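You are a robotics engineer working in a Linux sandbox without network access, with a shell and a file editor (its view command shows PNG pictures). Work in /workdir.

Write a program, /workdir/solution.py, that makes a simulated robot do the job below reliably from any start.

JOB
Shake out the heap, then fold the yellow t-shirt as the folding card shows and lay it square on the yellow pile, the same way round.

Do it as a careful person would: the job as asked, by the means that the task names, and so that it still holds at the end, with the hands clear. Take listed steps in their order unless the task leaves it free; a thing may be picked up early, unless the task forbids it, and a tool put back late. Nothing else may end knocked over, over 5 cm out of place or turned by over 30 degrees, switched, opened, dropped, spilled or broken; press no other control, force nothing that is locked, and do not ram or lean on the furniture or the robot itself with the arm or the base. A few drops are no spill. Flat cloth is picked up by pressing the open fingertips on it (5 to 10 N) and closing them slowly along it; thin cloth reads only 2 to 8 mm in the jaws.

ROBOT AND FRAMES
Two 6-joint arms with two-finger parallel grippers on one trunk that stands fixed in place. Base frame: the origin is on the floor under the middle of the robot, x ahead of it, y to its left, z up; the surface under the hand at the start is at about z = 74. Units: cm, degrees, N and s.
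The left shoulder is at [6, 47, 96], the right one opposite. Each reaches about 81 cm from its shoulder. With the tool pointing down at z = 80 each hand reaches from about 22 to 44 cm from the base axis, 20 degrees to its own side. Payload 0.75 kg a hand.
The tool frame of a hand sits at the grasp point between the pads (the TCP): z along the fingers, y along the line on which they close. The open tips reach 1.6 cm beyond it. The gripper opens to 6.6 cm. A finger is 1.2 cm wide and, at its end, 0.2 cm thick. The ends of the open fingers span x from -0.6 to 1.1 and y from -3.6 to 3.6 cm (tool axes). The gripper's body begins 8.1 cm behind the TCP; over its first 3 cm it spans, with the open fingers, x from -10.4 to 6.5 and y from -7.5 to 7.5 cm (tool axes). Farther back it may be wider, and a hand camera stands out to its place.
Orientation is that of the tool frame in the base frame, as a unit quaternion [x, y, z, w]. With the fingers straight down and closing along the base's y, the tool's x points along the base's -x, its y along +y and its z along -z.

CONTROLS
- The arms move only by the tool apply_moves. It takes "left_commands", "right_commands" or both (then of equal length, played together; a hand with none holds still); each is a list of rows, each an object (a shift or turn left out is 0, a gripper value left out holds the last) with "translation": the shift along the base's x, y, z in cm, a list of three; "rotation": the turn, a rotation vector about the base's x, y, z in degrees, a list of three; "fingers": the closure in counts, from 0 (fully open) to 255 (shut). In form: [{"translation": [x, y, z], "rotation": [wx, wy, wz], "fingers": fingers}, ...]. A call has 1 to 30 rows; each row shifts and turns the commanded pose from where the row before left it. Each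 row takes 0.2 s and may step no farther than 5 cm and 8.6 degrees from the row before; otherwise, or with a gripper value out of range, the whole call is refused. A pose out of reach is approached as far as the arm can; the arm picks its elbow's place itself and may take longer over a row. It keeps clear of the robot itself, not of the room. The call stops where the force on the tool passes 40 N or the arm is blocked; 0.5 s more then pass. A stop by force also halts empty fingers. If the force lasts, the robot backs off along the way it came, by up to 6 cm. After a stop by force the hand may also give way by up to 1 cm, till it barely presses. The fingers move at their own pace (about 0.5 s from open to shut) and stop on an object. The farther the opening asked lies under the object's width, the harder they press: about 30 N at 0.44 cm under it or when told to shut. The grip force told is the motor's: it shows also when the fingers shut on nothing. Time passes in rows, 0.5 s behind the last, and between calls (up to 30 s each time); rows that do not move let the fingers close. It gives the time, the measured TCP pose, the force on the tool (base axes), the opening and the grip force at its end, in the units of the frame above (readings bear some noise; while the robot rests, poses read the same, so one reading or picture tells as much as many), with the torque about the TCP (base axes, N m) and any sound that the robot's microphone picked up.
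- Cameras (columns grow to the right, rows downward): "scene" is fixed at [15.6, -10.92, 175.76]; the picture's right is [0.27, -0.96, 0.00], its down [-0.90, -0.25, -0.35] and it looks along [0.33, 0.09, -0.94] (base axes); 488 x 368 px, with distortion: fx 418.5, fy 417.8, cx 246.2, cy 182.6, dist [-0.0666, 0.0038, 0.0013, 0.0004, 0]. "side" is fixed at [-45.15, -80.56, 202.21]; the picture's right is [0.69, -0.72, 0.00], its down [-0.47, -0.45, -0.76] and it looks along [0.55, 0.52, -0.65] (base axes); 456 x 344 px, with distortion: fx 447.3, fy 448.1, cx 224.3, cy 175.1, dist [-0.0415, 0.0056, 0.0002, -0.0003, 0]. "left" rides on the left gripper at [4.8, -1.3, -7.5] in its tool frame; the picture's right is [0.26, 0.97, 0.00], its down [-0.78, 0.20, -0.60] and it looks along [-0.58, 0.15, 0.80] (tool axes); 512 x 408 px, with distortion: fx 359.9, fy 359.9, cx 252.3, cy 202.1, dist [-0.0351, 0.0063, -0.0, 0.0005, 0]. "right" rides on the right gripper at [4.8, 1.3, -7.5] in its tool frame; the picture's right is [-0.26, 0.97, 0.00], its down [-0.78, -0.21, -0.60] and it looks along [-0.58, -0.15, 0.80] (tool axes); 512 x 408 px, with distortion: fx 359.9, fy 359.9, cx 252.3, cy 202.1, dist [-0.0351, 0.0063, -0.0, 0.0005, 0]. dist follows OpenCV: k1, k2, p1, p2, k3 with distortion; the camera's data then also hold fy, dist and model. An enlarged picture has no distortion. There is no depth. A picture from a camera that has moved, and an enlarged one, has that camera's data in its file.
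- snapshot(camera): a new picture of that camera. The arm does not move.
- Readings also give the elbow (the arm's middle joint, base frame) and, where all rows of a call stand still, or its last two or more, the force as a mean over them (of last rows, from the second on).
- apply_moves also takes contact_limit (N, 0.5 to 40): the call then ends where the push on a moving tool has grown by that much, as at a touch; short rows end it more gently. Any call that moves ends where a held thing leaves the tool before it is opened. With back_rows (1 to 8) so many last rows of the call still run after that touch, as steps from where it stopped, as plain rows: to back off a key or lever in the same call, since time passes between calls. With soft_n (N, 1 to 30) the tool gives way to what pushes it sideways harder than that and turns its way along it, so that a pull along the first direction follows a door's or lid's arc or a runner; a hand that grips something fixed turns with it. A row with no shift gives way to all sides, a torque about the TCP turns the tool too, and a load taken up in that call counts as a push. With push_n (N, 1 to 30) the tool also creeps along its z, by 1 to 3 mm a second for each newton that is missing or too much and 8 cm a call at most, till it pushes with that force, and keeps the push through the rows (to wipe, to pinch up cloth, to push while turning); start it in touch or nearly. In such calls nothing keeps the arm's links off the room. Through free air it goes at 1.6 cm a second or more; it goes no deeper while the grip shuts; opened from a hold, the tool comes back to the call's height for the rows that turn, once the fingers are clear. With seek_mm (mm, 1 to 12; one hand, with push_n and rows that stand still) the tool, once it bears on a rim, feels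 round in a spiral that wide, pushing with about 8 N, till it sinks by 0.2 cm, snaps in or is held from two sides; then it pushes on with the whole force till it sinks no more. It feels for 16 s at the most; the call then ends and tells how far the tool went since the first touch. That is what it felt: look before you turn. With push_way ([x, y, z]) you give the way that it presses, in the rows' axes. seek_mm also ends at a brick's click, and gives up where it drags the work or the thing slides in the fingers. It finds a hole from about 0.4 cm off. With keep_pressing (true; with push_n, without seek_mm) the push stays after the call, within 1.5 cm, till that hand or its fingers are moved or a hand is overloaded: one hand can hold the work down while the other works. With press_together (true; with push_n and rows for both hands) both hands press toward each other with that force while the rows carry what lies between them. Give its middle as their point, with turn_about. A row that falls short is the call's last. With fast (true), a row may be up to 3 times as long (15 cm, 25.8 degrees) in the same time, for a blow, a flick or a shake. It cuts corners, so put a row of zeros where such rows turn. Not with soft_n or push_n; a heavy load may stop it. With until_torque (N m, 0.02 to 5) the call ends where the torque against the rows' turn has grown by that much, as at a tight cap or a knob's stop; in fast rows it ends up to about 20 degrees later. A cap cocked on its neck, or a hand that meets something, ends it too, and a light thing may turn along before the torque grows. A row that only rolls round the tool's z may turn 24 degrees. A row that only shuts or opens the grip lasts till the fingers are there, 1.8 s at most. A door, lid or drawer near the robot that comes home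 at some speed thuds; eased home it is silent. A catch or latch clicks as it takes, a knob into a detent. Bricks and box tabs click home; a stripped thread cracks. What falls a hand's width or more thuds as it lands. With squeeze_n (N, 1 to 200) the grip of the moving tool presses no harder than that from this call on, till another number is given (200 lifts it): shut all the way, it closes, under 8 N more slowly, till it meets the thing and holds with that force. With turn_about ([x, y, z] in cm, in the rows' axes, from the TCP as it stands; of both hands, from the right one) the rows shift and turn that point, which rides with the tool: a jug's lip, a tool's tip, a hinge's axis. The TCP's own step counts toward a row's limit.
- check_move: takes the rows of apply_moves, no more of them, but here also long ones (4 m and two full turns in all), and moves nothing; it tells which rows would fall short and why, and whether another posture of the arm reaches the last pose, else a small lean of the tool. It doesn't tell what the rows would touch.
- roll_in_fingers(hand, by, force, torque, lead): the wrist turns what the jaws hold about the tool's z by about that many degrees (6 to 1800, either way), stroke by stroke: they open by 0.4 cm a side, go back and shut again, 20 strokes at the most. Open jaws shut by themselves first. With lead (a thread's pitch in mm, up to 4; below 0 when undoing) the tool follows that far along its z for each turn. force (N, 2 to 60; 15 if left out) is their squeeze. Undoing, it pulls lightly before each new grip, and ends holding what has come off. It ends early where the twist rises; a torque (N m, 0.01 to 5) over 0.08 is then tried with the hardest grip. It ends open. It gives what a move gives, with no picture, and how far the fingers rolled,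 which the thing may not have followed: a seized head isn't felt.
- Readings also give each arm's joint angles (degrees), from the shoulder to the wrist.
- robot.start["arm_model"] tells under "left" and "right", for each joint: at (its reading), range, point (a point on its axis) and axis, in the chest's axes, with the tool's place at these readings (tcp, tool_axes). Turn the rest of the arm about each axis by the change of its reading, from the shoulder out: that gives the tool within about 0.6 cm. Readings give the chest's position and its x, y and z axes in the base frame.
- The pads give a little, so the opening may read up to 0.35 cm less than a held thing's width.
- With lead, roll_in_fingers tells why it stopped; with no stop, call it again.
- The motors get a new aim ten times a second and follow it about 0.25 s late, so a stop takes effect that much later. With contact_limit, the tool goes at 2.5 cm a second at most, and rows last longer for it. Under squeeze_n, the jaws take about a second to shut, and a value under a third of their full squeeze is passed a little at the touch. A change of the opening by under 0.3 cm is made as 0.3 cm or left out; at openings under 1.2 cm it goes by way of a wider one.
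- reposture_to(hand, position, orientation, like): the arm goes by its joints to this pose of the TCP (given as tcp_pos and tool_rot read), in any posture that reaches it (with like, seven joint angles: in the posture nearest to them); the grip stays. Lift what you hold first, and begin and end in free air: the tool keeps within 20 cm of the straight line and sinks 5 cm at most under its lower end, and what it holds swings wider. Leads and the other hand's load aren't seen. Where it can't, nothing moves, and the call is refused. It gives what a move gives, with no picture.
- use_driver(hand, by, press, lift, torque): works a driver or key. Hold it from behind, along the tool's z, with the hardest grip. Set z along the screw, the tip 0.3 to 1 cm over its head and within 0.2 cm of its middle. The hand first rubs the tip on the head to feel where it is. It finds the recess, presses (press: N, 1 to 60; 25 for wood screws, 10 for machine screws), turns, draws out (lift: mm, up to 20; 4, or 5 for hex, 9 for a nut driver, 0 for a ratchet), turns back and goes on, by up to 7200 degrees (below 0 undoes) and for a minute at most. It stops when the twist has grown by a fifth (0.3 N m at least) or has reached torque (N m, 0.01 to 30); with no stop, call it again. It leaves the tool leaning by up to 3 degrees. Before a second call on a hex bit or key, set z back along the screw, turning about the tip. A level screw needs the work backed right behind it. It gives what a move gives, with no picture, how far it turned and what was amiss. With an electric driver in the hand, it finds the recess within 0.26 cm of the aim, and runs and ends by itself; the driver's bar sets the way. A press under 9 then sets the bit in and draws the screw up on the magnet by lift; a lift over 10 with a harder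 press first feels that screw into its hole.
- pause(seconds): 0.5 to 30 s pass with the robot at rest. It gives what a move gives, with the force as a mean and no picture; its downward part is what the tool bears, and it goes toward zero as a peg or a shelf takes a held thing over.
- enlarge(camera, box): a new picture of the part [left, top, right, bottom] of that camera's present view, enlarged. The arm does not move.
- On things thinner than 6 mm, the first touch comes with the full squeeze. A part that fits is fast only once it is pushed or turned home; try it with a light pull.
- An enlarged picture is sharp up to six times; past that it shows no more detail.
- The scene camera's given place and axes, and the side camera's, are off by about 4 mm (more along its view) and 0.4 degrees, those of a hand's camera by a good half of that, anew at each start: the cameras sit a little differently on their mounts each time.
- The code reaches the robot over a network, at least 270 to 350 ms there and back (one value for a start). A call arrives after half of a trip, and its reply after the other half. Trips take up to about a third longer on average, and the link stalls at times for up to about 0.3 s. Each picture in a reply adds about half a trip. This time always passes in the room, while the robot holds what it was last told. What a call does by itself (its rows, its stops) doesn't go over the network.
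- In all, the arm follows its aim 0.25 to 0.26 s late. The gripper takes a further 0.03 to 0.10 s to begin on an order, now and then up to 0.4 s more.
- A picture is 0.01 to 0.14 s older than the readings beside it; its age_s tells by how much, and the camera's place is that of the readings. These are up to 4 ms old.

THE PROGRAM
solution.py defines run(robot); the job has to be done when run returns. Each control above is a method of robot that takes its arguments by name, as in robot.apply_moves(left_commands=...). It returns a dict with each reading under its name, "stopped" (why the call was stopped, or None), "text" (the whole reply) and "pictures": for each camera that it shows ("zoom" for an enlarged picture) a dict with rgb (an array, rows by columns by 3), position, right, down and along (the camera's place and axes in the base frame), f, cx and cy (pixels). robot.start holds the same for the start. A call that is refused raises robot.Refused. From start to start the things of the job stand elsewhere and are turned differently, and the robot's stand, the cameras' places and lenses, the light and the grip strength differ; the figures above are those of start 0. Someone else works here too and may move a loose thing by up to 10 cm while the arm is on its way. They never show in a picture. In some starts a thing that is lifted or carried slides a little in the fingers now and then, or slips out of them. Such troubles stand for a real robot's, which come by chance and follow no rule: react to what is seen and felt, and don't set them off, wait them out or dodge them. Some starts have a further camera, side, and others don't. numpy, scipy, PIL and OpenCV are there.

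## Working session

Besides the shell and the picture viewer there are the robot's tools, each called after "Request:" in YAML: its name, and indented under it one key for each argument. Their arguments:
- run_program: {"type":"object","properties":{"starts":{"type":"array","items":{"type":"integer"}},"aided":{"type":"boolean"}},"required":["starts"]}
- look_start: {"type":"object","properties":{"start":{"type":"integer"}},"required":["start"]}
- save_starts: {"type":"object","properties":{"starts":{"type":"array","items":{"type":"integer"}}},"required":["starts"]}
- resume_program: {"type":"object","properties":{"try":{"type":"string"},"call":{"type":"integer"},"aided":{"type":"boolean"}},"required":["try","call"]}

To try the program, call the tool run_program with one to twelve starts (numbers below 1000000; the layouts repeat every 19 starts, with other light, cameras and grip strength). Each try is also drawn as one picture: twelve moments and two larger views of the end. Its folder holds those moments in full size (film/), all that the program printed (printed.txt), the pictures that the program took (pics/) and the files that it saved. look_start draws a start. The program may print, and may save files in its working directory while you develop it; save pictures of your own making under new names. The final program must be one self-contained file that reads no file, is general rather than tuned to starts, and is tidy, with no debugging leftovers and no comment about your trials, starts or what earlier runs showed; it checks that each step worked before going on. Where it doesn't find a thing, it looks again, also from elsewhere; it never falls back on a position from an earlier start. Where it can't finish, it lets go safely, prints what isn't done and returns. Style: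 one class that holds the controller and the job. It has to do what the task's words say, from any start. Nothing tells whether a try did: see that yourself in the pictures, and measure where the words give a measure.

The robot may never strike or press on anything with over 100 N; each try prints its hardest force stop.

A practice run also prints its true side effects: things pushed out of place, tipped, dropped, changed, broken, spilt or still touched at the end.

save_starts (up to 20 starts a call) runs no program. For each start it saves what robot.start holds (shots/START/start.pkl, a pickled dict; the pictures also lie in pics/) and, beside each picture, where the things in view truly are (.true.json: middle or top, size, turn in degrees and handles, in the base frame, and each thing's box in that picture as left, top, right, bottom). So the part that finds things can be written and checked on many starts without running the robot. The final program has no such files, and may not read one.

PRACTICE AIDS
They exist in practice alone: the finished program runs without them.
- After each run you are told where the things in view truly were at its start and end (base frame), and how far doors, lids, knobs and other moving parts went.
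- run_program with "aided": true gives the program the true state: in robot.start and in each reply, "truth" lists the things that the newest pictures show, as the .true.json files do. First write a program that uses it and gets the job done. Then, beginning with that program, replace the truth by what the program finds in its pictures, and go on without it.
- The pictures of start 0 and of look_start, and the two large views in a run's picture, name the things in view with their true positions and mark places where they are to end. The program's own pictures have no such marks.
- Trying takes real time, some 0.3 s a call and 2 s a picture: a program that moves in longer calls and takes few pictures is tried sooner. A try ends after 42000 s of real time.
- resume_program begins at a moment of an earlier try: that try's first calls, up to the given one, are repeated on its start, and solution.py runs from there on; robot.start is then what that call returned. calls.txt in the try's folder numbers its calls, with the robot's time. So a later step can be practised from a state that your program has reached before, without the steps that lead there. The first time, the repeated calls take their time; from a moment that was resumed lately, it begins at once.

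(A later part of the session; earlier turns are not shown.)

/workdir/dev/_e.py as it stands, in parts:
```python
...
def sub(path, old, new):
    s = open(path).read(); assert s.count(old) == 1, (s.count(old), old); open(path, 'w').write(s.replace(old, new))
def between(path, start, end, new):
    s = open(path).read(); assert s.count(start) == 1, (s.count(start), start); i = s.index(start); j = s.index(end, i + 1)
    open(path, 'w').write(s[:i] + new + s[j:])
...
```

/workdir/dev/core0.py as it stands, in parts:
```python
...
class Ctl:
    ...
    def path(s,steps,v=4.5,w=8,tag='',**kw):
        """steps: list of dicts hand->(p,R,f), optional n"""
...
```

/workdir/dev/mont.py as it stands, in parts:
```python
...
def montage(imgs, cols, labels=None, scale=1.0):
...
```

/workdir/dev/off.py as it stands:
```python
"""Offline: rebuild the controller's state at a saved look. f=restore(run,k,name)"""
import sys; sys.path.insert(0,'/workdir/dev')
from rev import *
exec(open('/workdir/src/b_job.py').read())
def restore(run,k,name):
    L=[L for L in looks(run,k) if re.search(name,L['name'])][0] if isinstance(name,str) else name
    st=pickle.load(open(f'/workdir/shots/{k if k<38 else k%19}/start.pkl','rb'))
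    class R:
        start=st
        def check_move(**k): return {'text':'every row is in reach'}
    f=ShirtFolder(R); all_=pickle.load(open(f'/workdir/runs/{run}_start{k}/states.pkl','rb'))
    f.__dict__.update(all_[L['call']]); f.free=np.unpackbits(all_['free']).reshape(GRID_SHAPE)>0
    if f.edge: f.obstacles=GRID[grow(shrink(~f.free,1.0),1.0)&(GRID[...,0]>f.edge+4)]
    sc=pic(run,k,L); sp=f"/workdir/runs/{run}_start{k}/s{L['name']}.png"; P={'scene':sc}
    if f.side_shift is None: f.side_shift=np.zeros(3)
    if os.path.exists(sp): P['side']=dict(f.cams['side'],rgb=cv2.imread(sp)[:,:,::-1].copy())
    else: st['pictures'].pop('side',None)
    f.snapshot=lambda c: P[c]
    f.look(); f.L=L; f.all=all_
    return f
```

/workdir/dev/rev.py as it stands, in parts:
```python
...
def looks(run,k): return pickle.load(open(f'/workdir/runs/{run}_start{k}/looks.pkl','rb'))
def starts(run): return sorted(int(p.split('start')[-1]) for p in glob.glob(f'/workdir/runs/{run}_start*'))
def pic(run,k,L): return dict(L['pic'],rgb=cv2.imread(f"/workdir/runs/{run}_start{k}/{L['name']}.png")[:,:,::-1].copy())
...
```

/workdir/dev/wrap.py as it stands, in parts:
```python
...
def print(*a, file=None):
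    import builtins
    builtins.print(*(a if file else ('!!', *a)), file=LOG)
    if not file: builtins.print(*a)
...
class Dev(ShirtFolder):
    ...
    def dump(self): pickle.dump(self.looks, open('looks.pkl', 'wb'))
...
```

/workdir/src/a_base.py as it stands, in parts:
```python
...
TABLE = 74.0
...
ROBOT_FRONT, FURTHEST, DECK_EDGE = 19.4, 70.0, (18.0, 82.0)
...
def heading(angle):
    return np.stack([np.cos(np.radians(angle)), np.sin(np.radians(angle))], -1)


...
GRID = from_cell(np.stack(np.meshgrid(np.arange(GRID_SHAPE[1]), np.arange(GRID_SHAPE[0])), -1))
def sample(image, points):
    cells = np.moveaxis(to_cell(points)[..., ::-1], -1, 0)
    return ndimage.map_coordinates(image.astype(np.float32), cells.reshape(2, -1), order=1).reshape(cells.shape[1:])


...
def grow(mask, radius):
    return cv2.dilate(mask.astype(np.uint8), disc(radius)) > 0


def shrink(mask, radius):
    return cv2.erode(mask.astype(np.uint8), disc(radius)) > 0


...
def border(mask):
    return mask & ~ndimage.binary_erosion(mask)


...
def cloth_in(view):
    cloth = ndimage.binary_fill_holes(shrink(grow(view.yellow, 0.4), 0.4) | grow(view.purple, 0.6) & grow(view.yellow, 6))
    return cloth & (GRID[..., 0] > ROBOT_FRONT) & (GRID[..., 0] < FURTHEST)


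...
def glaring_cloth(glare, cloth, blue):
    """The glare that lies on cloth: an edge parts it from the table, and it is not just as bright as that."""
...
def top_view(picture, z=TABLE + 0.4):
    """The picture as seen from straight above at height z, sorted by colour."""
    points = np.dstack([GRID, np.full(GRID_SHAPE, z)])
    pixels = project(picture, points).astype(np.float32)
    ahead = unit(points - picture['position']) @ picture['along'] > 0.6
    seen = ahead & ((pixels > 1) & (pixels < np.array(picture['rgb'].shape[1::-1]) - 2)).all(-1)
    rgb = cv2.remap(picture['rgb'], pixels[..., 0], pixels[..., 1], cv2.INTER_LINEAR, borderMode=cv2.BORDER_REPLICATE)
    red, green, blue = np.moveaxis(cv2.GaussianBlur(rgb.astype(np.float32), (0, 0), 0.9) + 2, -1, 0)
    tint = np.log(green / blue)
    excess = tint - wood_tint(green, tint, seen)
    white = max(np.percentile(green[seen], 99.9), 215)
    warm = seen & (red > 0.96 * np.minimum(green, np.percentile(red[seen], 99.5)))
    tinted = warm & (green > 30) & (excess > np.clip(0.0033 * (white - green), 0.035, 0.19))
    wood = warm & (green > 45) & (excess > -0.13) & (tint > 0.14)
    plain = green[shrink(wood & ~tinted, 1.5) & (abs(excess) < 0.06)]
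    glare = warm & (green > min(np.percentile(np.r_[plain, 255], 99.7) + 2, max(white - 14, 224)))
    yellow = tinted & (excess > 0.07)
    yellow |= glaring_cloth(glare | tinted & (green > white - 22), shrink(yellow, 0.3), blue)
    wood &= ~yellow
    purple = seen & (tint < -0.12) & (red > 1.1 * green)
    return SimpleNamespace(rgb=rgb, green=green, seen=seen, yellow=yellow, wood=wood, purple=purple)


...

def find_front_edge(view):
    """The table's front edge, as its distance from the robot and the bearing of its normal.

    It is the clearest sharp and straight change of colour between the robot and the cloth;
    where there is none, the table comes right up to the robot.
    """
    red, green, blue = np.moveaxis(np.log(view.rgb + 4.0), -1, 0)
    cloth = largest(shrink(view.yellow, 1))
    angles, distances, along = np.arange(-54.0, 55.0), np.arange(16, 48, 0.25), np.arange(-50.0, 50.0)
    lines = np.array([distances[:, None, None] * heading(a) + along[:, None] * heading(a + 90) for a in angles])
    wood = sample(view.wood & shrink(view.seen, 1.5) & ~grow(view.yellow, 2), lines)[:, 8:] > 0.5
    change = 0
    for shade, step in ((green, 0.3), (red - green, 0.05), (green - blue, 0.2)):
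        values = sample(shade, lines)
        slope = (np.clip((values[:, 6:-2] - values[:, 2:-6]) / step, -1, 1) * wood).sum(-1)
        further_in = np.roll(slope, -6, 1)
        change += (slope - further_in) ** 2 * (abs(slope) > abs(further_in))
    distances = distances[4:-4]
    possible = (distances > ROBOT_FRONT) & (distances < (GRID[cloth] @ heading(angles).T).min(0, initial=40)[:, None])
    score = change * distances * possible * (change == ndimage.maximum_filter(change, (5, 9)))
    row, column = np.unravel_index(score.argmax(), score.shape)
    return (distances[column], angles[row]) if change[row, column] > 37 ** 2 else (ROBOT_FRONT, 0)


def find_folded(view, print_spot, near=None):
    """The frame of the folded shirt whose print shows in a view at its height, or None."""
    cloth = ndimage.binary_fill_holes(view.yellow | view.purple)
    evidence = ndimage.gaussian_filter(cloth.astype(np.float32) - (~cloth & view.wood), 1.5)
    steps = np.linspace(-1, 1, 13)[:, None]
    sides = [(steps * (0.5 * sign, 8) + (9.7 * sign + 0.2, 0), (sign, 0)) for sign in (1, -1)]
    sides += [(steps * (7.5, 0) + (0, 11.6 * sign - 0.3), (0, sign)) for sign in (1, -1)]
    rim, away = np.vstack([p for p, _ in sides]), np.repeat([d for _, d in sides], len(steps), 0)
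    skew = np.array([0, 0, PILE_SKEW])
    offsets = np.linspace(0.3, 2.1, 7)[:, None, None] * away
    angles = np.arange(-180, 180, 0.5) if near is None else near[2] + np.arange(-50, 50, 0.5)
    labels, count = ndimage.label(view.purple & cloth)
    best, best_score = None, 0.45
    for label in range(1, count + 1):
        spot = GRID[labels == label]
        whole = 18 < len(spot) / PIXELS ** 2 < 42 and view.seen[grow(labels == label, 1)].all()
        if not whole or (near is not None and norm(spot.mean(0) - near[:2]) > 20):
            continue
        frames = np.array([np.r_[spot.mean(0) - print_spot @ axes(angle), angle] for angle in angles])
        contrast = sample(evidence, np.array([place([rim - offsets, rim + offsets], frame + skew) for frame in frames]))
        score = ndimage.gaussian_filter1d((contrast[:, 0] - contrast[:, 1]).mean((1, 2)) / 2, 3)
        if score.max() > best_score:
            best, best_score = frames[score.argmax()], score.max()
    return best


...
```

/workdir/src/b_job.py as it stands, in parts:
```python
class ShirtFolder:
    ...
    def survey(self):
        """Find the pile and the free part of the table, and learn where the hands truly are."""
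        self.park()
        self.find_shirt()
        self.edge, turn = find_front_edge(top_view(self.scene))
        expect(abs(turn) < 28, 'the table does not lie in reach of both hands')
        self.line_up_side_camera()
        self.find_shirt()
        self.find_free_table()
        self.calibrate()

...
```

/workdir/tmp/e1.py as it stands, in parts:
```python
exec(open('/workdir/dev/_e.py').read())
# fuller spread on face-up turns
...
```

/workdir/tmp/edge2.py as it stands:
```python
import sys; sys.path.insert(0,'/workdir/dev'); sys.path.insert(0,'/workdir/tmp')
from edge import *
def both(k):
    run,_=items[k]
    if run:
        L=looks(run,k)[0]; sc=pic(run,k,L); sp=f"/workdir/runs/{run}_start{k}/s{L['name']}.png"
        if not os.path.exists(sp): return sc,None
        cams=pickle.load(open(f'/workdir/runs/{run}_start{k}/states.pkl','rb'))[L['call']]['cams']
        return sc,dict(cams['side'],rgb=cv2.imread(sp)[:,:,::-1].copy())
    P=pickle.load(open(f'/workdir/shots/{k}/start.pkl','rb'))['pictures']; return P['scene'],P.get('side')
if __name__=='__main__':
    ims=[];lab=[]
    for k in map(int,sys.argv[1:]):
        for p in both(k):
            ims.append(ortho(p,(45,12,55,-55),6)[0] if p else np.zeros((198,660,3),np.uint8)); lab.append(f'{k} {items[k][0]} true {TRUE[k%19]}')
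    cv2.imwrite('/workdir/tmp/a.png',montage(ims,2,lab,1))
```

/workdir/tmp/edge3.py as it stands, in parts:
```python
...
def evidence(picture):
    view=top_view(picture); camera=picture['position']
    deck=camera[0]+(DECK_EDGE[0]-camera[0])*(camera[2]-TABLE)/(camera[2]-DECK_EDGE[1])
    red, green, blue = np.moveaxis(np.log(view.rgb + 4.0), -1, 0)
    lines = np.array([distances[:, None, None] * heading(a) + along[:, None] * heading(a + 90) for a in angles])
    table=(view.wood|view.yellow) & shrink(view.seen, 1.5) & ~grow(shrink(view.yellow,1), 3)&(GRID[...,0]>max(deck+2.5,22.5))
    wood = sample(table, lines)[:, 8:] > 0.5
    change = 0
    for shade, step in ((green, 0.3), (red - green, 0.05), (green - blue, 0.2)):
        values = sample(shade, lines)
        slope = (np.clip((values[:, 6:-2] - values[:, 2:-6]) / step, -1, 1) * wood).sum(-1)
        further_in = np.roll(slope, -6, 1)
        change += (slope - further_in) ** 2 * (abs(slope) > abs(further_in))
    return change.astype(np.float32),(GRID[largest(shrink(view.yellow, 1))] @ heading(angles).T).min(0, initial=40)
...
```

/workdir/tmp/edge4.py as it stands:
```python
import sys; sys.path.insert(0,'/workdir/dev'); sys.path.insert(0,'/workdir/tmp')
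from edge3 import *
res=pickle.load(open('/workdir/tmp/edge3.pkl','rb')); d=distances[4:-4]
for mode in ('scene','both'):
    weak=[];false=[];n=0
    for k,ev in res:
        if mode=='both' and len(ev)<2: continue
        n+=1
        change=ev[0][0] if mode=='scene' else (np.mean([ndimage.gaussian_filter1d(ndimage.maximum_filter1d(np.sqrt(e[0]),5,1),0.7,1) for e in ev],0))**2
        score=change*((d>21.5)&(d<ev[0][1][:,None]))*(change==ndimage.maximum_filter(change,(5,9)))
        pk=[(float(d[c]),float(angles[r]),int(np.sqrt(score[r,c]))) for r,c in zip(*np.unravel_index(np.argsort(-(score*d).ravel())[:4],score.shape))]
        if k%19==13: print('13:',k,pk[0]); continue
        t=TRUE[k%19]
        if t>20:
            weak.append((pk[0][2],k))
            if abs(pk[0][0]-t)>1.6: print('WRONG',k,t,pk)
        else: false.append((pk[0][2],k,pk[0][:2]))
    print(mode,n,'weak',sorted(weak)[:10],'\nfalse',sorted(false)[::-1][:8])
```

```bash
cd /workdir && sed -i 's/max(deck+2.5,22.5)/deck+2.5/' tmp/edge3.py && python tmp/edge3.py && python - <<'EOF'
s=open('/workdir/tmp/edge4.py').read()
s=s.replace("(np.mean([ndimage.gaussian_filter1d(ndimage.maximum_filter1d(np.sqrt(e[0]),5,1),0.7,1) for e in ev],0))**2","sum(ndimage.gaussian_filter1d(e[0],1.5,1) for e in ev)").replace('d>21.5','d>19.4')
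s=s.replace("else: false.append","elif pk[0][0]>22.2: false.append")
open('/workdir/tmp/edge4.py','w').write(s)
EOF
python tmp/edge4.py
```

```text
13: 13 (31.0, 44.0, 72)
13: 32 (31.5, 45.0, 50)
WRONG 45 30 [(26.25, 5.0, 44), (26.25, -5.0, 43), (27.5, 5.0, 42), (29.0, -2.0, 40)]
13: 260 (31.0, 45.0, 79)
13: 279 (30.25, 45.0, 58)
scene 164 weak [(40, 7), (44, 45), (51, 229), (51, 263), (52, 249), (52, 268), (53, 258), (54, 218), (56, 18), (59, 211)] 
false [(66, 50, (24.25, 2.0)), (26, 36, (26.0, -4.0)), (22, 264, (24.25, -2.0)), (17, 200, (35.5, 35.0))]
13: 13 (30.75, 45.0, 59)
13: 32 (30.75, 45.0, 65)
13: 260 (30.75, 45.0, 74)
13: 279 (29.75, 45.0, 65)
both 96 weak [(43, 258), (59, 229), (62, 237), (67, 18), (67, 208), (67, 272), (68, 218), (79, 45), (81, 235), (84, 215)] 
false [(72, 224, (25.5, 4.0)), (25, 243, (22.75, 0.0)), (19, 207, (24.5, -2.0)), (17, 200, (34.0, -2.0)), (16, 264, (24.25, -2.0)), (8, 202, (36.0, 20.0))]
```

```bash
cd /workdir && grep -n -E '^(==|!!|##)|pinch|widths|stopped' runs/055_start280/log.txt | cut -c1-250 | sed -n 30,110p
```

```text
210:  widths [0.54, 0.0] {'left': [0.8, -0.3], 'right': [-1.6, 1.4]} gap 18.4
219:  pinch {'right': [35.8, 9.3, 74.0, 35.4, 30.2, 49.1]} [5.4]
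224:  widths [0.0] {'right': [-2.5, 2.4]} gap 19.6
233:  pinch {'right': [35.8, 8.9, 74.0, 37.0, 28.2, 45.9]} [5.8]
238:  widths [0.0] {'right': [-2.6, 2.4]} gap 19.6
241:[159] fold_hem 6r push wall 4385 t 306.9 stopped in row 6 (right hand): the force on the tool passed its limit at 40 N (the readings are from after the stop); the commanded pose is now the measured one 
243:!! EXPECT a move was stopped (stopped in row 6 (right hand): the force on the tool passed its limit at 40 N (the readings are from after the stop); the commanded pose is now the measured one)
244:!! A step went wrong: a move was stopped (stopped in row 6 (right hand): the force on the tool passed its limit at 40 N (the readings are from after the stop); the commanded pose is now the measured one).
257:## attempt 1
258:== shake_out call 165 wall 4561 t 320.2
259:== take_first_corner call 165 wall 4561 t 320.2
263:  pinch {'right': [35.4, 10.2, 74.0, 18.7, 11.5, 31.7]} [3.5]
268:  widths [0.0] {'right': [0.6, -0.5]} gap 62.7
279:  pinch {'right': [35.0, 10.0, 74.0, 26.9, 7.6, 15.8]} [3.5]
284:  widths [0.0] {'right': [0.4, -0.2]} gap 62.4
295:  pinch {'right': [36.6, 4.6, 74.0, 7.4, 2.9, 21.5]} [3.5]
300:  widths [0.61] {'right': [0.4, 0.4]} gap 66.9
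301:== take_side call 185 wall 4801 t 366.8
302:== hang_and_trail call 185 wall 4801 t 366.8
310:== make_room call 190 wall 5020 t 379.0
311:  pinch {'left': [46.2, -0.6, 74.0, 5.5, -8.3, -56.3]} [3.5]
316:  widths [0.41] {'left': [0.0, -0.5]} gap 42.7
317:== hang_and_drape call 192 wall 5219 t 391.6
337:  pinch {'right': [55.6, -20.4, 74.0, 0.0, -0.0, -45.0]} [3.5]
342:  widths [0.41] {'right': [0.1, -0.1]} gap 35.6
350:== hang_and_trail call 209 wall 5881 t 429.3
358:== make_room call 214 wall 6095 t 443.8
359:  pinch {'left': [32.0, 14.4, 74.0, 0.0, 0.0, 21.6]} [3.5]
364:  widths [0.0] {'left': [-0.0, 0.3]} gap 59.8
367:[218] take_side 6r push wall 6241 t 454.4 stopped in row 6 (left hand): the force on the tool passed its limit at 47 N (the readings are from after the stop); the commanded pose is now the measured one 
369:!! EXPECT a move was stopped (stopped in row 6 (left hand): the force on the tool passed its limit at 47 N (the readings are from after the stop); the commanded pose is now the measured one)
370:!! A step went wrong: a move was stopped (stopped in row 6 (left hand): the force on the tool passed its limit at 47 N (the readings are from after the stop); the commanded pose is now the measured one).
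375:== lay_aside call 220 wall 6309 t 458.6
390:## attempt 2
391:== shake_out call 227 wall 6464 t 476.6
392:== take_first_corner call 227 wall 6464 t 476.6
396:  pinch {'right': [35.4, 10.4, 74.0, 17.0, 14.0, 39.6]} [3.5]
401:  widths [0.0] {'right': [0.8, -0.7]} gap 62.0
412:  pinch {'right': [35.2, 9.8, 74.0, 27.0, 7.5, 15.6]} [3.5]
417:  widths [0.0] {'right': [0.3, -0.3]} gap 61.7
428:  pinch {'right': [32.4, 11.2, 74.0, 24.4, 8.9, 20.0]} [3.5]
433:  widths [0.0] {'right': [0.3, -0.0]} gap 59.7
443:!! A step went wrong: the fingers did not catch the cloth.
460:## attempt 3
461:== shake_out call 261 wall 6575 t 543.1
462:== take_first_corner call 261 wall 6575 t 543.1
466:  pinch {'right': [35.6, 10.4, 74.0, 20.5, 12.5, 31.5]} [3.5]
471:  widths [0.0] {'right': [0.8, -0.2]} gap 61.4
482:  pinch {'right': [35.2, 9.8, 74.0, 27.0, 7.5, 15.6]} [3.5]
487:  widths [0.0] {'right': [0.3, -0.4]} gap 61.6
498:  pinch {'right': [35.8, 6.0, 74.0, 11.6, 3.2, 15.6]} [3.5]
503:  widths [0.0] {'right': [0.2, -0.4]} gap 65.2
513:!! A step went wrong: the fingers did not catch the cloth.
530:## attempt 4
531:== shake_out call 295 wall 6719 t 609.5
532:== take_first_corner call 295 wall 6719 t 609.5
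536:  pinch {'right': [35.6, 10.2, 74.0, 18.7, 11.5, 31.6]} [3.5]
541:  widths [0.0] {'right': [0.6, -0.1]} gap 61.7
552:  pinch {'right': [34.6, 10.2, 74.0, 16.6, 11.1, 33.7]} [3.5]
557:  widths [0.0] {'right': [0.5, -0.3]} gap 61.7
568:  pinch {'right': [35.0, 9.4, 74.0, 18.0, 8.6, 25.6]} [3.5]
573:  widths [0.0] {'right': [0.6, -0.4]} gap 62.5
583:!! A step went wrong: the fingers did not catch the cloth.
600:## attempt 5
601:== shake_out call 329 wall 6829 t 676.5
602:== take_first_corner call 329 wall 6829 t 676.5
606:  pinch {'right': [35.6, 10.4, 74.0, 20.4, 12.6, 31.6]} [3.5]
611:  widths [0.0] {'right': [0.4, 0.2]} gap 61.1
622:  pinch {'right': [32.2, 13.4, 74.0, 28.3, 15.0, 28.0]} [3.5]
625:[341] take_first_corner 6r push wall 6873 t 702.0 stopped in row 6 (right hand): the force on the tool passed its limit at 40 N (the readings are from after the stop); the commanded pose is now the measured one 
627:!! EXPECT a move was stopped (stopped in row 6 (right hand): the force on the tool passed its limit at 40 N (the readings are from after the stop); the commanded pose is now the measured one)
630:  widths [0.03] {'right': [0.3, 0.3]} gap 57.6
641:  pinch {'right': [35.8, 6.2, 74.0, 11.0, 4.8, 23.5]} [3.5]
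646:  widths [0.0] {'right': [0.6, -0.3]} gap 65.3
656:!! A step went wrong: the fingers did not catch the cloth.
673:## attempt 6
674:== shake_out call 364 wall 6974 t 745.8
675:== take_first_corner call 364 wall 6974 t 745.8
679:  pinch {'right': [32.0, 14.2, 74.0, 31.8, 16.9, 27.9]} [3.5]
684:  widths [0.0] {'right': [0.2, 0.1]} gap 57.1
695:  pinch {'right': [35.4, 9.6, 74.0, 20.2, 8.8, 23.6]} [3.5]
```

```bash
cd /workdir && cat > tmp/m280.py <<'EOF'
import sys; sys.path.insert(0,'/workdir/dev')
from off import *
run,k=sys.argv[1],int(sys.argv[2]); ims=[];lab=[]
for n in sys.argv[3:]:
    f=restore(run,k,n)
    for i,p in enumerate(f.pictures):
        v=top_view(p); o=v.rgb[:,:,::-1].copy()
        ims.append(cv2.resize(o[110:350,130:560],None,fx=1.1,fy=1.1)); lab.append(f.L['name'])
        o[border(cloth_in(v))]=(255,0,0)
        ims.append(cv2.resize(o[110:350,130:560],None,fx=1.1,fy=1.1)); lab.append('')
cv2.imwrite('/workdir/tmp/a.png',montage(ims,4,lab,1))
EOF
grep ' look ' runs/055_start280/log.txt | cut -c1-40 | tr '\n' ';' | cut -c1-1300; python tmp/m280.py 055 280 v02 v12 v15 v17 v27 && echo ok
```

```text
  look v01_survey 3 T [[52.3, -7.9, 74.1;  look v02_survey 5 T [[52.3, -7.9, 74.1;  look v03_take_first_corner 65 T [[52.3;  look v04_hang_and_trail 72 T [[40.5, -;  look v05_hang_and_drape 79 T [[35.8, 5;  look v06_take_side 84 T [[35.7, 5.7, 7;  look v07_spread_out 94 T [[28.4, 1.4, ;  look v08_shake_out 98 T [[27.8, 0.8, 6;  look v09_make_room 103 T [[27.8, 0.8, ;  look v10_turn_over 111 T [[57.2, 5.4, ;  look v11_turn_over 117 T [[57.4, 5.3, ;  look v12_turn_over 125 T [[31.4, 4.2, ;  look v13_turn_over 131 T [[39.9, 3.3, ;  look v14_fold_far_side 137 T [[40.6, 3;  look v15_fold_far_side 142 T [[40.5, 3;  look v16_take_first_corner 167 T [[41.;  look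 v17_take_first_corner 175 T [[41.;  look v18_take_first_corner 183 T [[41.;  look v19_hang_and_trail 190 T [[46.0, ;  look v20_hang_and_drape 197 T [[36.9, ;  look v21_take_side 202 T [[38.1, -41.9;  look v22_take_side 209 T [[37.6, -41.6;  look v23_hang_and_trail 214 T [[47.2, ;  look v24_take_first_corner 229 T [[46.;  look v25_take_first_corner 237 T [[46.;  look v26_take_first_corner 245 T [[46.;  look v27_take_first_corner 253 T [[46.;  look v28_take_first_corner 263 T [[46.;  look v29_take_first_corner 271 T [[46.;  look v30_take_first_corner 279 T [[46.;  look v31_take_first_corner 287 T [[46.;  look v32_take_first_corner 
ok
```

View /workdir/tmp/a.png

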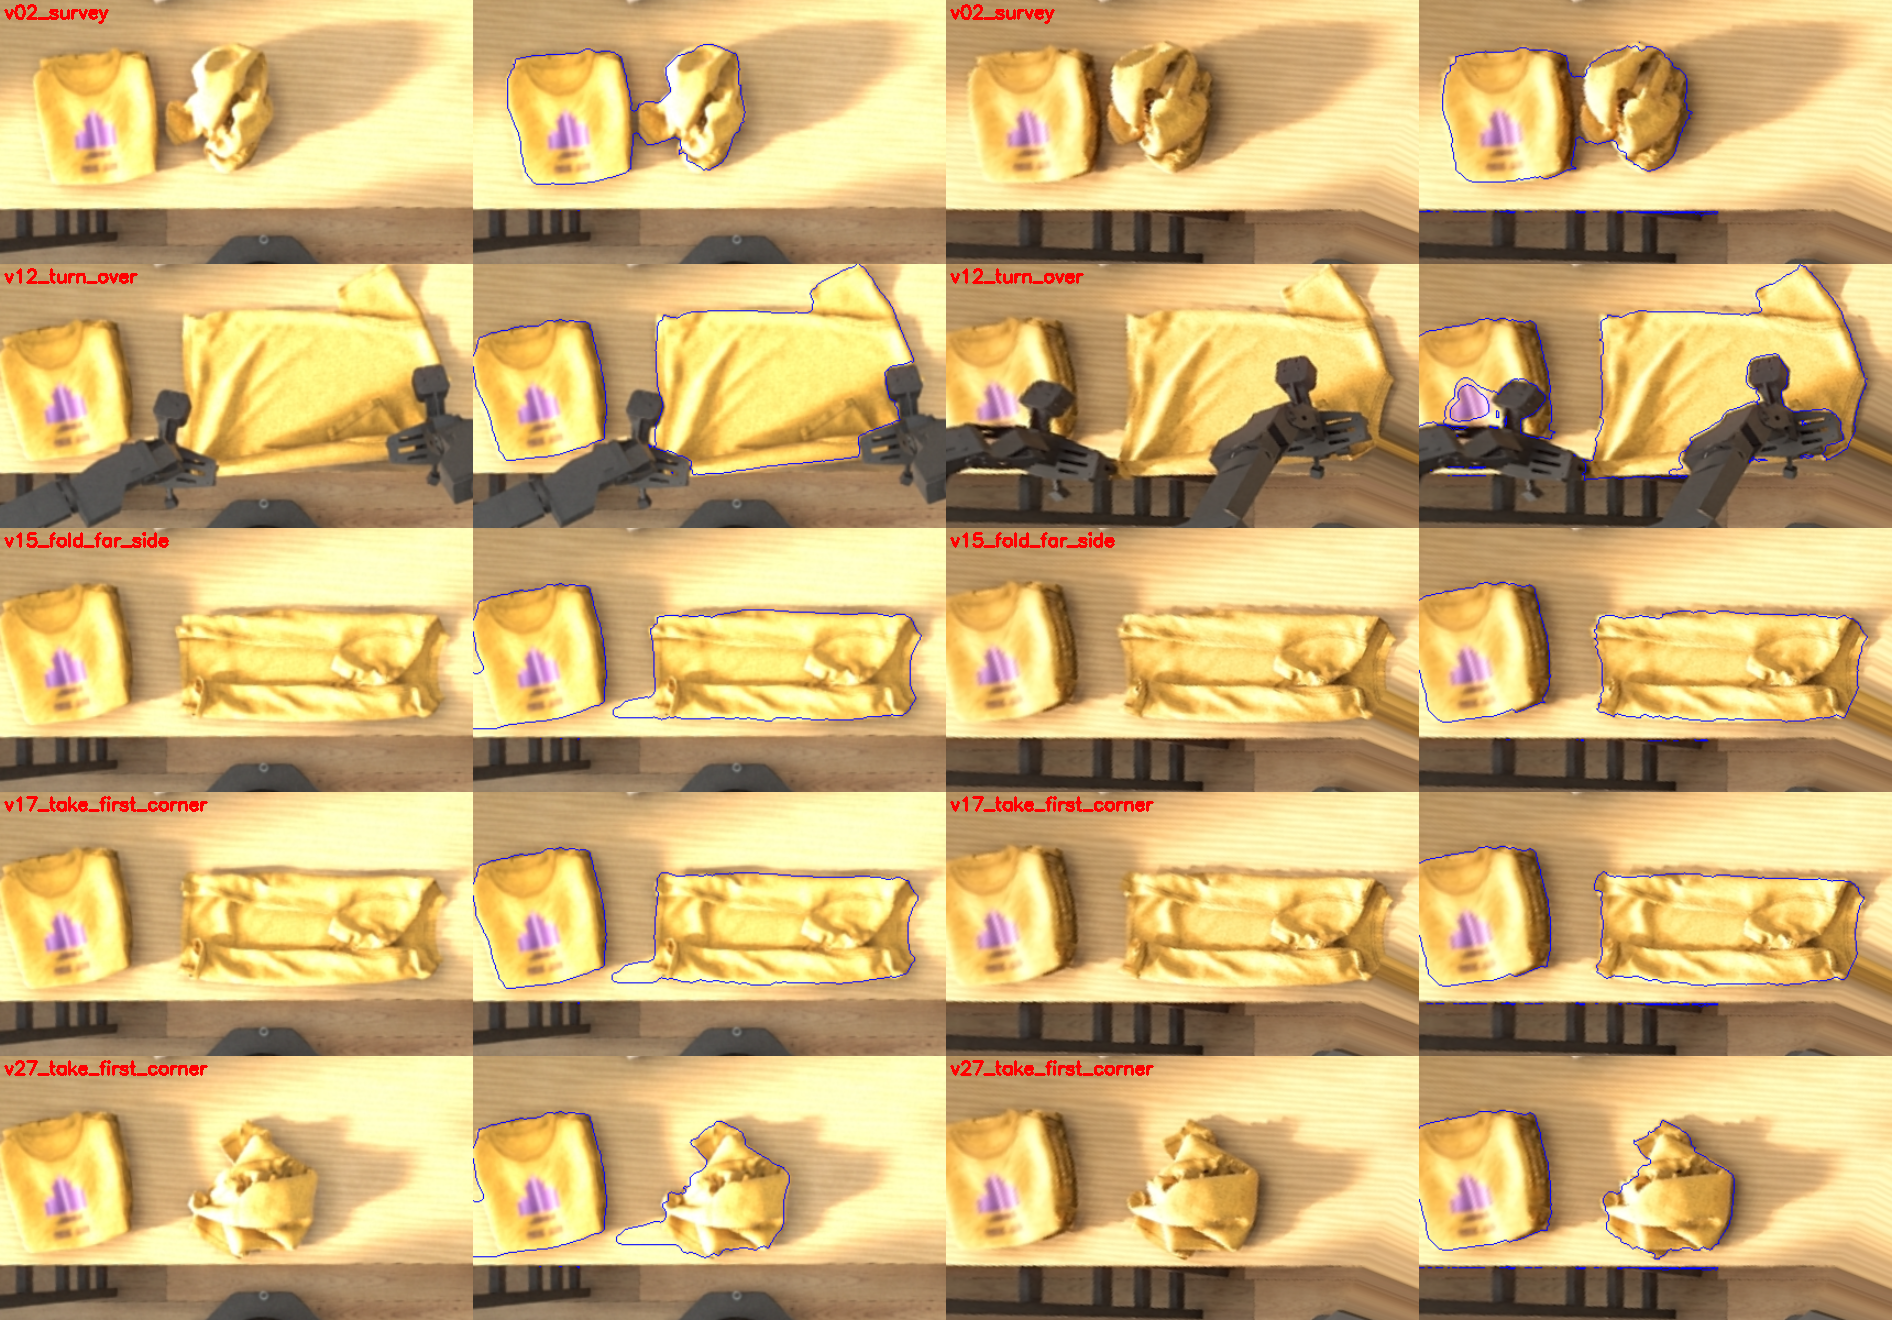

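```bash
cd /workdir && cp src/a_base.py dev/a_base_v7.py && cp src/b_job.py dev/b_job_v7.py && python - <<'EOF'
exec(open('/workdir/dev/_e.py').read())
sub(A,"""    yellow |= glaring_cloth(glare | tinted & (green > white - 22), shrink(yellow, 0.3), blue)
    wood &= ~yellow
    purple = seen & (tint < -0.12) & (red > 1.1 * green)
    return SimpleNamespace(rgb=rgb, green=green, seen=seen, yellow=yellow, wood=wood, purple=purple)
""","""    doubtful = glaring_cloth(glare | tinted & (green > white - 22), shrink(yellow, 0.3), blue) & ~yellow
    yellow |= doubtful
    purple = seen & (tint < -0.12) & (red > 1.1 * green)
    return SimpleNamespace(rgb=rgb, green=green, seen=seen, yellow=yellow, doubtful=doubtful,
                           wood=wood & ~yellow, purple=purple)
""")
between(A,'def find_front_edge(view):','def find_folded(','''def edge_contrast(picture, lines):
    """How sharply the colour changes across each of many lines, where the table lies behind them."""
    view, (x, _, z) = top_view(picture), picture['position']
    deck = x + (DECK_EDGE[0] - x) * (z - TABLE) / (z - DECK_EDGE[1])
    table = (view.wood | view.yellow) & ~grow(shrink(view.yellow, 1), 3) & shrink(view.seen, 1.5)
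    counted = sample(table & (GRID[..., 0] > deck + 2.5), lines)[:, 8:] > 0.5
    red, green, blue = np.moveaxis(np.log(view.rgb + 4.0), -1, 0)
    contrast = 0
    for shade, step in ((green, 0.3), (red - green, 0.05), (green - blue, 0.2)):
        values = sample(shade, lines)
        slope = (np.clip((values[:, 6:-2] - values[:, 2:-6]) / step, -1, 1) * counted).sum(-1)
        further_in = np.roll(slope, -6, 1)
        contrast += (slope - further_in) ** 2 * (abs(slope) > abs(further_in))
    return ndimage.gaussian_filter1d(contrast, 1, 1)


def find_front_edge(pictures, shirt):
    """The table's front edge, as its distance from the robot and the bearing of its normal.

    It is the clearest sharp and straight change of colour between the robot and the shirt;
    where there is none, the table comes right up to the robot.
    """
    angles, distances, along = np.arange(-54.0, 55.0), np.arange(16, 48, 0.25), np.arange(-50.0, 50.0)
    lines = np.array([distances[:, None, None] * heading(a) + along[:, None] * heading(a + 90) for a in angles])
    contrast, distances = sum(edge_contrast(picture, lines) for picture in pictures), distances[4:-4]
    possible = (distances > ROBOT_FRONT) & (distances < (GRID[shrink(shirt, 1)] @ heading(angles).T).min(0)[:, None])
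    score = contrast * distances * possible * (contrast == ndimage.maximum_filter(contrast, (5, 9)))
    row, column = np.unravel_index(score.argmax(), score.shape)
    return (distances[column], angles[row]) if contrast[row, column] > 33 ** 2 else (ROBOT_FRONT, 0)


''')
sub(B,"find_front_edge(top_view(self.scene))","find_front_edge(self.pictures[:2], self.shirt)")
EOF
grep -n "def find_folded" src/a_base.py; cat dev/_e.py
cat > tmp/gv.py <<'EOF'
import sys; sys.path.insert(0,'/workdir/dev')
from off import *
from multiprocessing import Pool
def one(a):
    run,k=a; out=[]
    for L in looks(run,k)[1:22]:
        if not os.path.exists(f"/workdir/runs/{run}_start{k}/s{L['name']}.png"): return out
        v=top_view(pic(run,k,L))
        if shrink(v.doubtful,0.4).sum()<3*25:
            continue
        f=restore(run,k,L); s=top_view(f.pictures[1])
        d=shrink(v.doubtful&f.shirt,0.4); veto=d&shrink(s.wood,0.6)
        o=v.rgb[:,:,::-1].copy(); o[border(f.shirt)]=(255,0,0); o[border(v.doubtful&shrink(s.wood,0.6))]=(0,0,255)
        o2=s.rgb[:,:,::-1].copy(); o2[border(cloth_in(s))]=(255,0,0)
        out.append((run,k,L['name'],d.sum()/25,veto.sum()/25,o[110:350,200:560],o2[110:350,200:560]))
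    return out
if __name__=='__main__':
    jobs=[(r,k) for r in sys.argv[1].split(',') for k in starts(r)]
    res=[x for o in Pool(2).map(one,jobs) for x in o]; pickle.dump(res,open('/workdir/tmp/gv.pkl','wb'))
    for r in res: print(r[:3],round(r[3]),round(r[4]),end='; ')
EOF
time python tmp/gv.py 050,052,053,054,055 | cut -c1-5000
```

```text
427:def find_folded(view, print_spot, near=None):
import re
def sub(path, old, new):
    s = open(path).read(); assert s.count(old) == 1, (s.count(old), old); open(path, 'w').write(s.replace(old, new))
def between(path, start, end, new):
    s = open(path).read(); assert s.count(start) == 1, (s.count(start), start); i = s.index(start); j = s.index(end, i + 1)
    open(path, 'w').write(s[:i] + new + s[j:])
A, B, W = '/workdir/src/a_base.py', '/workdir/src/b_job.py', '/workdir/dev/wrap.py'multiprocessing.pool.RemoteTraceback: 
"""
Traceback (most recent call last):
  File "/workdir/tmp/gv.py", line 6, in one
    for L in looks(run,k)[1:22]:
             ~~~~~^^^^^^^
  File "/workdir/dev/rev.py", line 5, in looks
    def looks(run,k): return pickle.load(open(f'/workdir/runs/{run}_start{k}/looks.pkl','rb'))
                                         ~~~~^^^^^^^^^^^^^^^^^^^^^^^^^^^^^^^^^^^^^^^^^^^^^^^^
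FileNotFoundError: [Errno 2] No such file or directory: '/workdir/runs/050_start0/looks.pkl'
"""

The above exception was the direct cause of the following exception:

Traceback (most recent call last):
  File "/workdir/tmp/gv.py", line 19, in <module>
    res=[x for o in Pool(2).map(one,jobs) for x in o]; pickle.dump(res,open('/workdir/tmp/gv.pkl','wb'))
                    ~~~~~~~~~~~^^^^^^^^^^
FileNotFoundError: [Errno 2] No such file or directory: '/workdir/runs/050_start0/looks.pkl'

real	3m15.191s
user	5m39.109s
sys	0m7.382s
```

```bash
cd /workdir && sed -i "s/for k in starts(r)\]/for k in starts(r) if os.path.exists(f'\/workdir\/runs\/{r}_start{k}\/looks.pkl')]/" tmp/gv.py && (python tmp/gv.py 052,053,054,055 > tmp/gv.txt 2>&1 &) ; for k in 85 245 77 97 220 240 263 270; do echo "--- $k"; awk '/== stack/{f=1} f&&/^(## attempt|== return_pile)/{exit} f' runs/055_start$k/log.txt | grep -E 'pinch|widths|  at |spot|print|!!|ends' | cut -c1-200 | uniq; done
```

```text
--- 85
  ends [-11.2, 12.2] sides [-7.9, 12.0]
  pinch {'left': [35.0, -7.4, 74.0, 22.5, -7.6, -40.9], 'right': [48.2, -7.4, 74.0, -5.1, 7.7, 46.2]} [6.4, 6.4]
  widths [0.66, 0.84] {'left': [-0.0, -1.3], 'right': [0.9, -0.0]} gap 14.1
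  ends [-11.2, 12.2] sides [-7.9, 12.0]
  at hang {'left': [6.8, -11.9, 98.3], 'right': [-10.9, -11.5, 96.7]} [0.4, 0.76]
  at laid {'left': [8.4, 5.6, 81.9], 'right': [-9.6, 4.7, 82.1]} [0.4, 0.76]
!! EXPECT the folded shirt has come open
!! A step went wrong: the folded shirt has come open.
--- 245
  ends [-12.3, 12.3] sides [-8.6, 10.7]
  pinch {'left': [32.2, -7.4, 74.0, 16.4, -3.1, -43.3], 'right': [44.6, -8.0, 74.0, -6.1, 6.7, 42.3]} [6.4, 6.4]
  widths [0.88, 0.85] {'left': [-0.3, -1.3], 'right': [0.6, -0.0]} gap 13.3
  ends [-12.3, 12.3] sides [-8.6, 10.7]
  at hang {'left': [7.8, -12.1, 99.6], 'right': [-10.0, -12.6, 97.9]} [0.36, 0.73]
  at laid {'left': [9.3, 6.4, 82.1], 'right': [-8.0, 5.2, 82.0]} [0.36, 0.73]
!! EXPECT the folded shirt has come open
!! A step went wrong: the folded shirt has come open.
--- 77
  ends [-12.6, 13.1] sides [-8.9, 11.8]
  pinch {'left': [35.4, -8.5, 74.0, 18.5, -8.0, -50.1], 'right': [46.2, -8.8, 74.0, -6.2, 6.5, 43.5]} [6.4, 6.4]
  widths [0.75, 0.91] {'left': [0.0, -1.1], 'right': [0.8, 0.4]} gap 11.7
  ends [-12.6, 13.1] sides [-8.9, 11.8]
  at hang {'left': [5.9, -13.2, 100.4], 'right': [-8.4, -12.8, 98.4]} [0.66, 0.68]
  at laid {'left': [7.8, 6.5, 82.2], 'right': [-7.3, 5.8, 82.0]} [0.65, 0.66]
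  spot [0.3, -3.2] corners [[9.6, -12.3], [-10.3, -10.1], [-6.8, 7.4], [10.1, 6.1]]
  print 25.2 [0.4, -3.1]
  print 27.6 [-0.4, -1.4]
  spot [-0.4, -1.4] corners [[9.1, -12.4], [-10.3, -9.9], [-6.9, 12.0], [12.0, 7.8]]
!! EXPECT the shirt does not lie smooth and face up on the pile
!! A step went wrong: the shirt does not lie smooth and face up on the pile.
--- 97
  ends [-13.3, 12.5] sides [-10.5, 10.1]
  pinch {'left': [35.0, -8.5, 74.0, 20.2, -8.6, -47.4], 'right': [46.8, -8.8, 74.0, -6.2, 6.6, 43.2]} [6.4, 6.4]
  widths [0.66, 0.75] {'left': [-0.1, -1.3], 'right': [0.6, 0.1]} gap 12.6
  ends [-13.3, 12.5] sides [-10.5, 10.1]
  at hang {'left': [6.9, -12.6, 100.8], 'right': [-8.8, -13.2, 99.1]} [0.57, 0.69]
  at laid {'left': [8.1, 6.8, 82.0], 'right': [-7.0, 5.8, 82.5]} [0.54, 0.69]
  spot [-1.3, -2.0] corners [[10.5, -11.7], [-11.5, -10.0], [-8.9, 7.0], [9.6, 6.9]]
  at laid {'left': [9.4, 6.2, 82.1], 'right': [-6.2, 3.9, 82.3]} [0.48, 0.72]
  spot [1.5, -3.3] corners [[14.2, -11.4], [-7.4, -13.2], [-8.6, 4.4], [10.7, 6.6]]
  at laid {'left': [9.0, 6.2, 82.0], 'right': [-6.6, 4.5, 82.7]} [0.45, 0.69]
  spot [0.4, -3.1] corners [[12.8, -12.5], [-9.4, -12.2], [-9.0, 5.1], [10.4, 6.5]]
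  print 25.5 [0.5, -3.1]
  print 27.5 [0.9, -2.5]
  spot [0.9, -2.5] corners [[12.8, -12.8], [-9.4, -12.3], [-9.1, 9.3], [10.7, 9.0]]
--- 220
  ends [-13.2, 11.1] sides [-10.1, 10.7]
  pinch {'left': [33.4, -7.2, 74.0, 16.3, -3.6, -45.1], 'right': [46.9, -7.2, 74.0, -6.3, 6.4, 44.3]} [6.4, 6.4]
  widths [0.71, 0.81] {'left': [0.1, -0.9], 'right': [0.6, 0.5]} gap 14.0
  ends [-13.2, 11.1] sides [-10.1, 10.7]
  at hang {'left': [7.1, -11.8, 99.0], 'right': [-10.2, -12.2, 97.3]} [0.65, 0.71]
  at laid {'left': [8.5, 5.7, 82.3], 'right': [-8.4, 4.4, 82.0]} [0.65, 0.71]
  spot [0.2, -2.4] corners [[11.7, -10.0], [-9.8, -10.8], [-10.2, 4.7], [8.6, 9.7]]
  at laid {'left': [8.6, 5.2, 82.1], 'right': [-8.3, 3.5, 82.0]} [0.62, 0.71]
  spot [0.4, -3.1] corners [[12.7, -10.5], [-8.9, -12.2], [-10.0, 3.9], [10.1, 8.1]]
  print 27.6 [0.2, -3.0]
  print 29.6 [0.2, -2.4]
  spot [0.2, -2.5] corners [[12.6, -10.5], [-8.8, -12.4], [-8.9, 9.9], [10.3, 10.6]]
--- 240
  ends [-12.2, 12.9] sides [-9.9, 11.3]
  pinch {'left': [33.8, -9.1, 74.0, 20.4, -8.0, -45.7], 'right': [46.6, -9.4, 74.0, -6.1, 6.6, 42.8]} [6.4, 6.4]
  widths [0.49, 0.87] {'left': [-0.1, -1.4], 'right': [0.5, 0.4]} gap 13.4
  ends [-12.2, 12.9] sides [-9.9, 11.3]
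  at hang {'left': [7.1, -13.0, 100.1], 'right': [-9.7, -12.9, 98.8]} [0.46, 0.76]
  at laid {'left': [8.4, 6.2, 82.1], 'right': [-8.0, 5.6, 82.4]} [0.46, 0.72]
  spot [0.4, -3.2] corners [[9.2, -12.2], [-11.4, -11.0], [-11.5, 4.2], [9.1, 7.0]]
  print 26.5 [0.3, -3.2]
  print 28.0 [0.3, -2.8]
  spot [0.3, -2.8] corners [[9.2, -12.2], [-11.3, -11.2], [-10.9, 9.3], [8.4, 9.3]]
--- 263
  ends [-12.0, 12.0] sides [-8.2, 14.0]
  pinch {'left': [33.5, -8.0, 74.0, 18.7, -7.5, -48.4], 'right': [46.1, -8.1, 74.0, -6.3, 6.5, 44.1]} [6.4, 6.4]
  widths [0.59, 0.59] {'left': [-0.1, -0.9], 'right': [0.9, 0.1]} gap 13.7
  ends [-12.0, 12.0] sides [-8.2, 14.0]
  at hang {'left': [6.9, -12.1, 99.0], 'right': [-10.7, -11.9, 96.8]} [0.46, 0.49]
  at laid {'left': [8.9, 5.8, 82.0], 'right': [-9.5, 5.2, 81.9]} [0.42, 0.49]
  spot [1.1, -2.5] corners [[-11.4, -9.6], [-11.6, 6.7], [10.2, 8.5], [9.8, -11.7]]
  print 28.1 [0.9, -2.5]
  print 29.1 [0.5, -1.8]
  spot [0.4, -1.8] corners [[-12.1, -8.9], [-12.0, 9.9], [9.3, 10.6], [9.8, -11.7]]
--- 270
  ends [-13.4, 13.3] sides [-8.4, 11.9]
  pinch {'left': [33.8, -8.2, 74.0, 16.0, -4.5, -48.3], 'right': [45.8, -9.0, 74.0, -5.9, 6.8, 40.6]} [6.4, 6.4]
  widths [0.7, 0.78] {'left': [0.1, -1.1], 'right': [0.1, 0.3]} gap 12.0
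  ends [-13.4, 13.3] sides [-8.4, 11.9]
  at hang {'left': [6.8, -12.6, 101.3], 'right': [-8.9, -13.7, 99.3]} [0.59, 0.74]
  at laid {'left': [8.3, 6.7, 81.9], 'right': [-7.5, 5.9, 82.1]} [0.59, 0.7]
  spot [0.9, -2.1] corners [[9.3, -12.5], [-9.6, -10.9], [-7.8, 7.0], [10.4, 7.4]]
  at laid {'left': [8.3, 5.6, 82.2], 'right': [-7.5, 4.7, 82.2]} [0.55, 0.7]
  spot [1.0, -3.4] corners [[-9.3, -12.5], [-7.7, 5.8], [10.4, 6.4], [9.6, -13.8]]
  print 29.4 [0.9, -3.4]
  print 31.1 [0.8, -3.1]
  spot [0.8, -3.1] corners [[9.6, -13.8], [-9.3, -12.5], [-8.2, 8.5], [10.0, 8.5]]
```

```bash
cd /workdir && cat tmp/st.py; ls runs/055_start85 | grep z_ | grep png | tr '\n' ' '; S=300 python tmp/st.py 055 hem,hang:side,laid,laid:side,stack,brush 85 245 77 && echo ok
```

```text
import sys; sys.path.insert(0,'/workdir/dev')
from rev import *
run=sys.argv[1]; tags=sys.argv[2].split(','); ims=[];lab=[]; S=int(os.environ.get('S',260))
for k in map(int,sys.argv[3:]):
    for tag in tags:
        t,cam=tag.split(':') if ':' in tag else (tag,'scene')
        fs=sorted(glob.glob(f'/workdir/runs/{run}_start{k}/z_{t}*_{cam}.png'),key=lambda f:int(re.search(r'(\d+)_\w+.png',f).group(1)) if re.search(r'(\d+)_\w+.png',f) else 0)
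        im=cv2.imread(fs[-1]) if fs else np.zeros((S,S,3),np.uint8)
        s=S/max(im.shape[:2]); im=cv2.resize(im,None,fx=s,fy=s,interpolation=cv2.INTER_AREA); o=np.zeros((S,S,3),np.uint8); o[:im.shape[0],:im.shape[1]]=im[:S,:S]
        ims.append(o); lab.append(f'{k} {tag}')
cv2.imwrite('/workdir/tmp/a.png',montage(ims,len(tags),lab,1))
z_far130_scene.png z_hang157_scene.png z_hang157_side.png z_hem142_scene.png z_laid163_scene.png z_laid163_side.png z_near119_scene.png z_near268_scene.png ok
```

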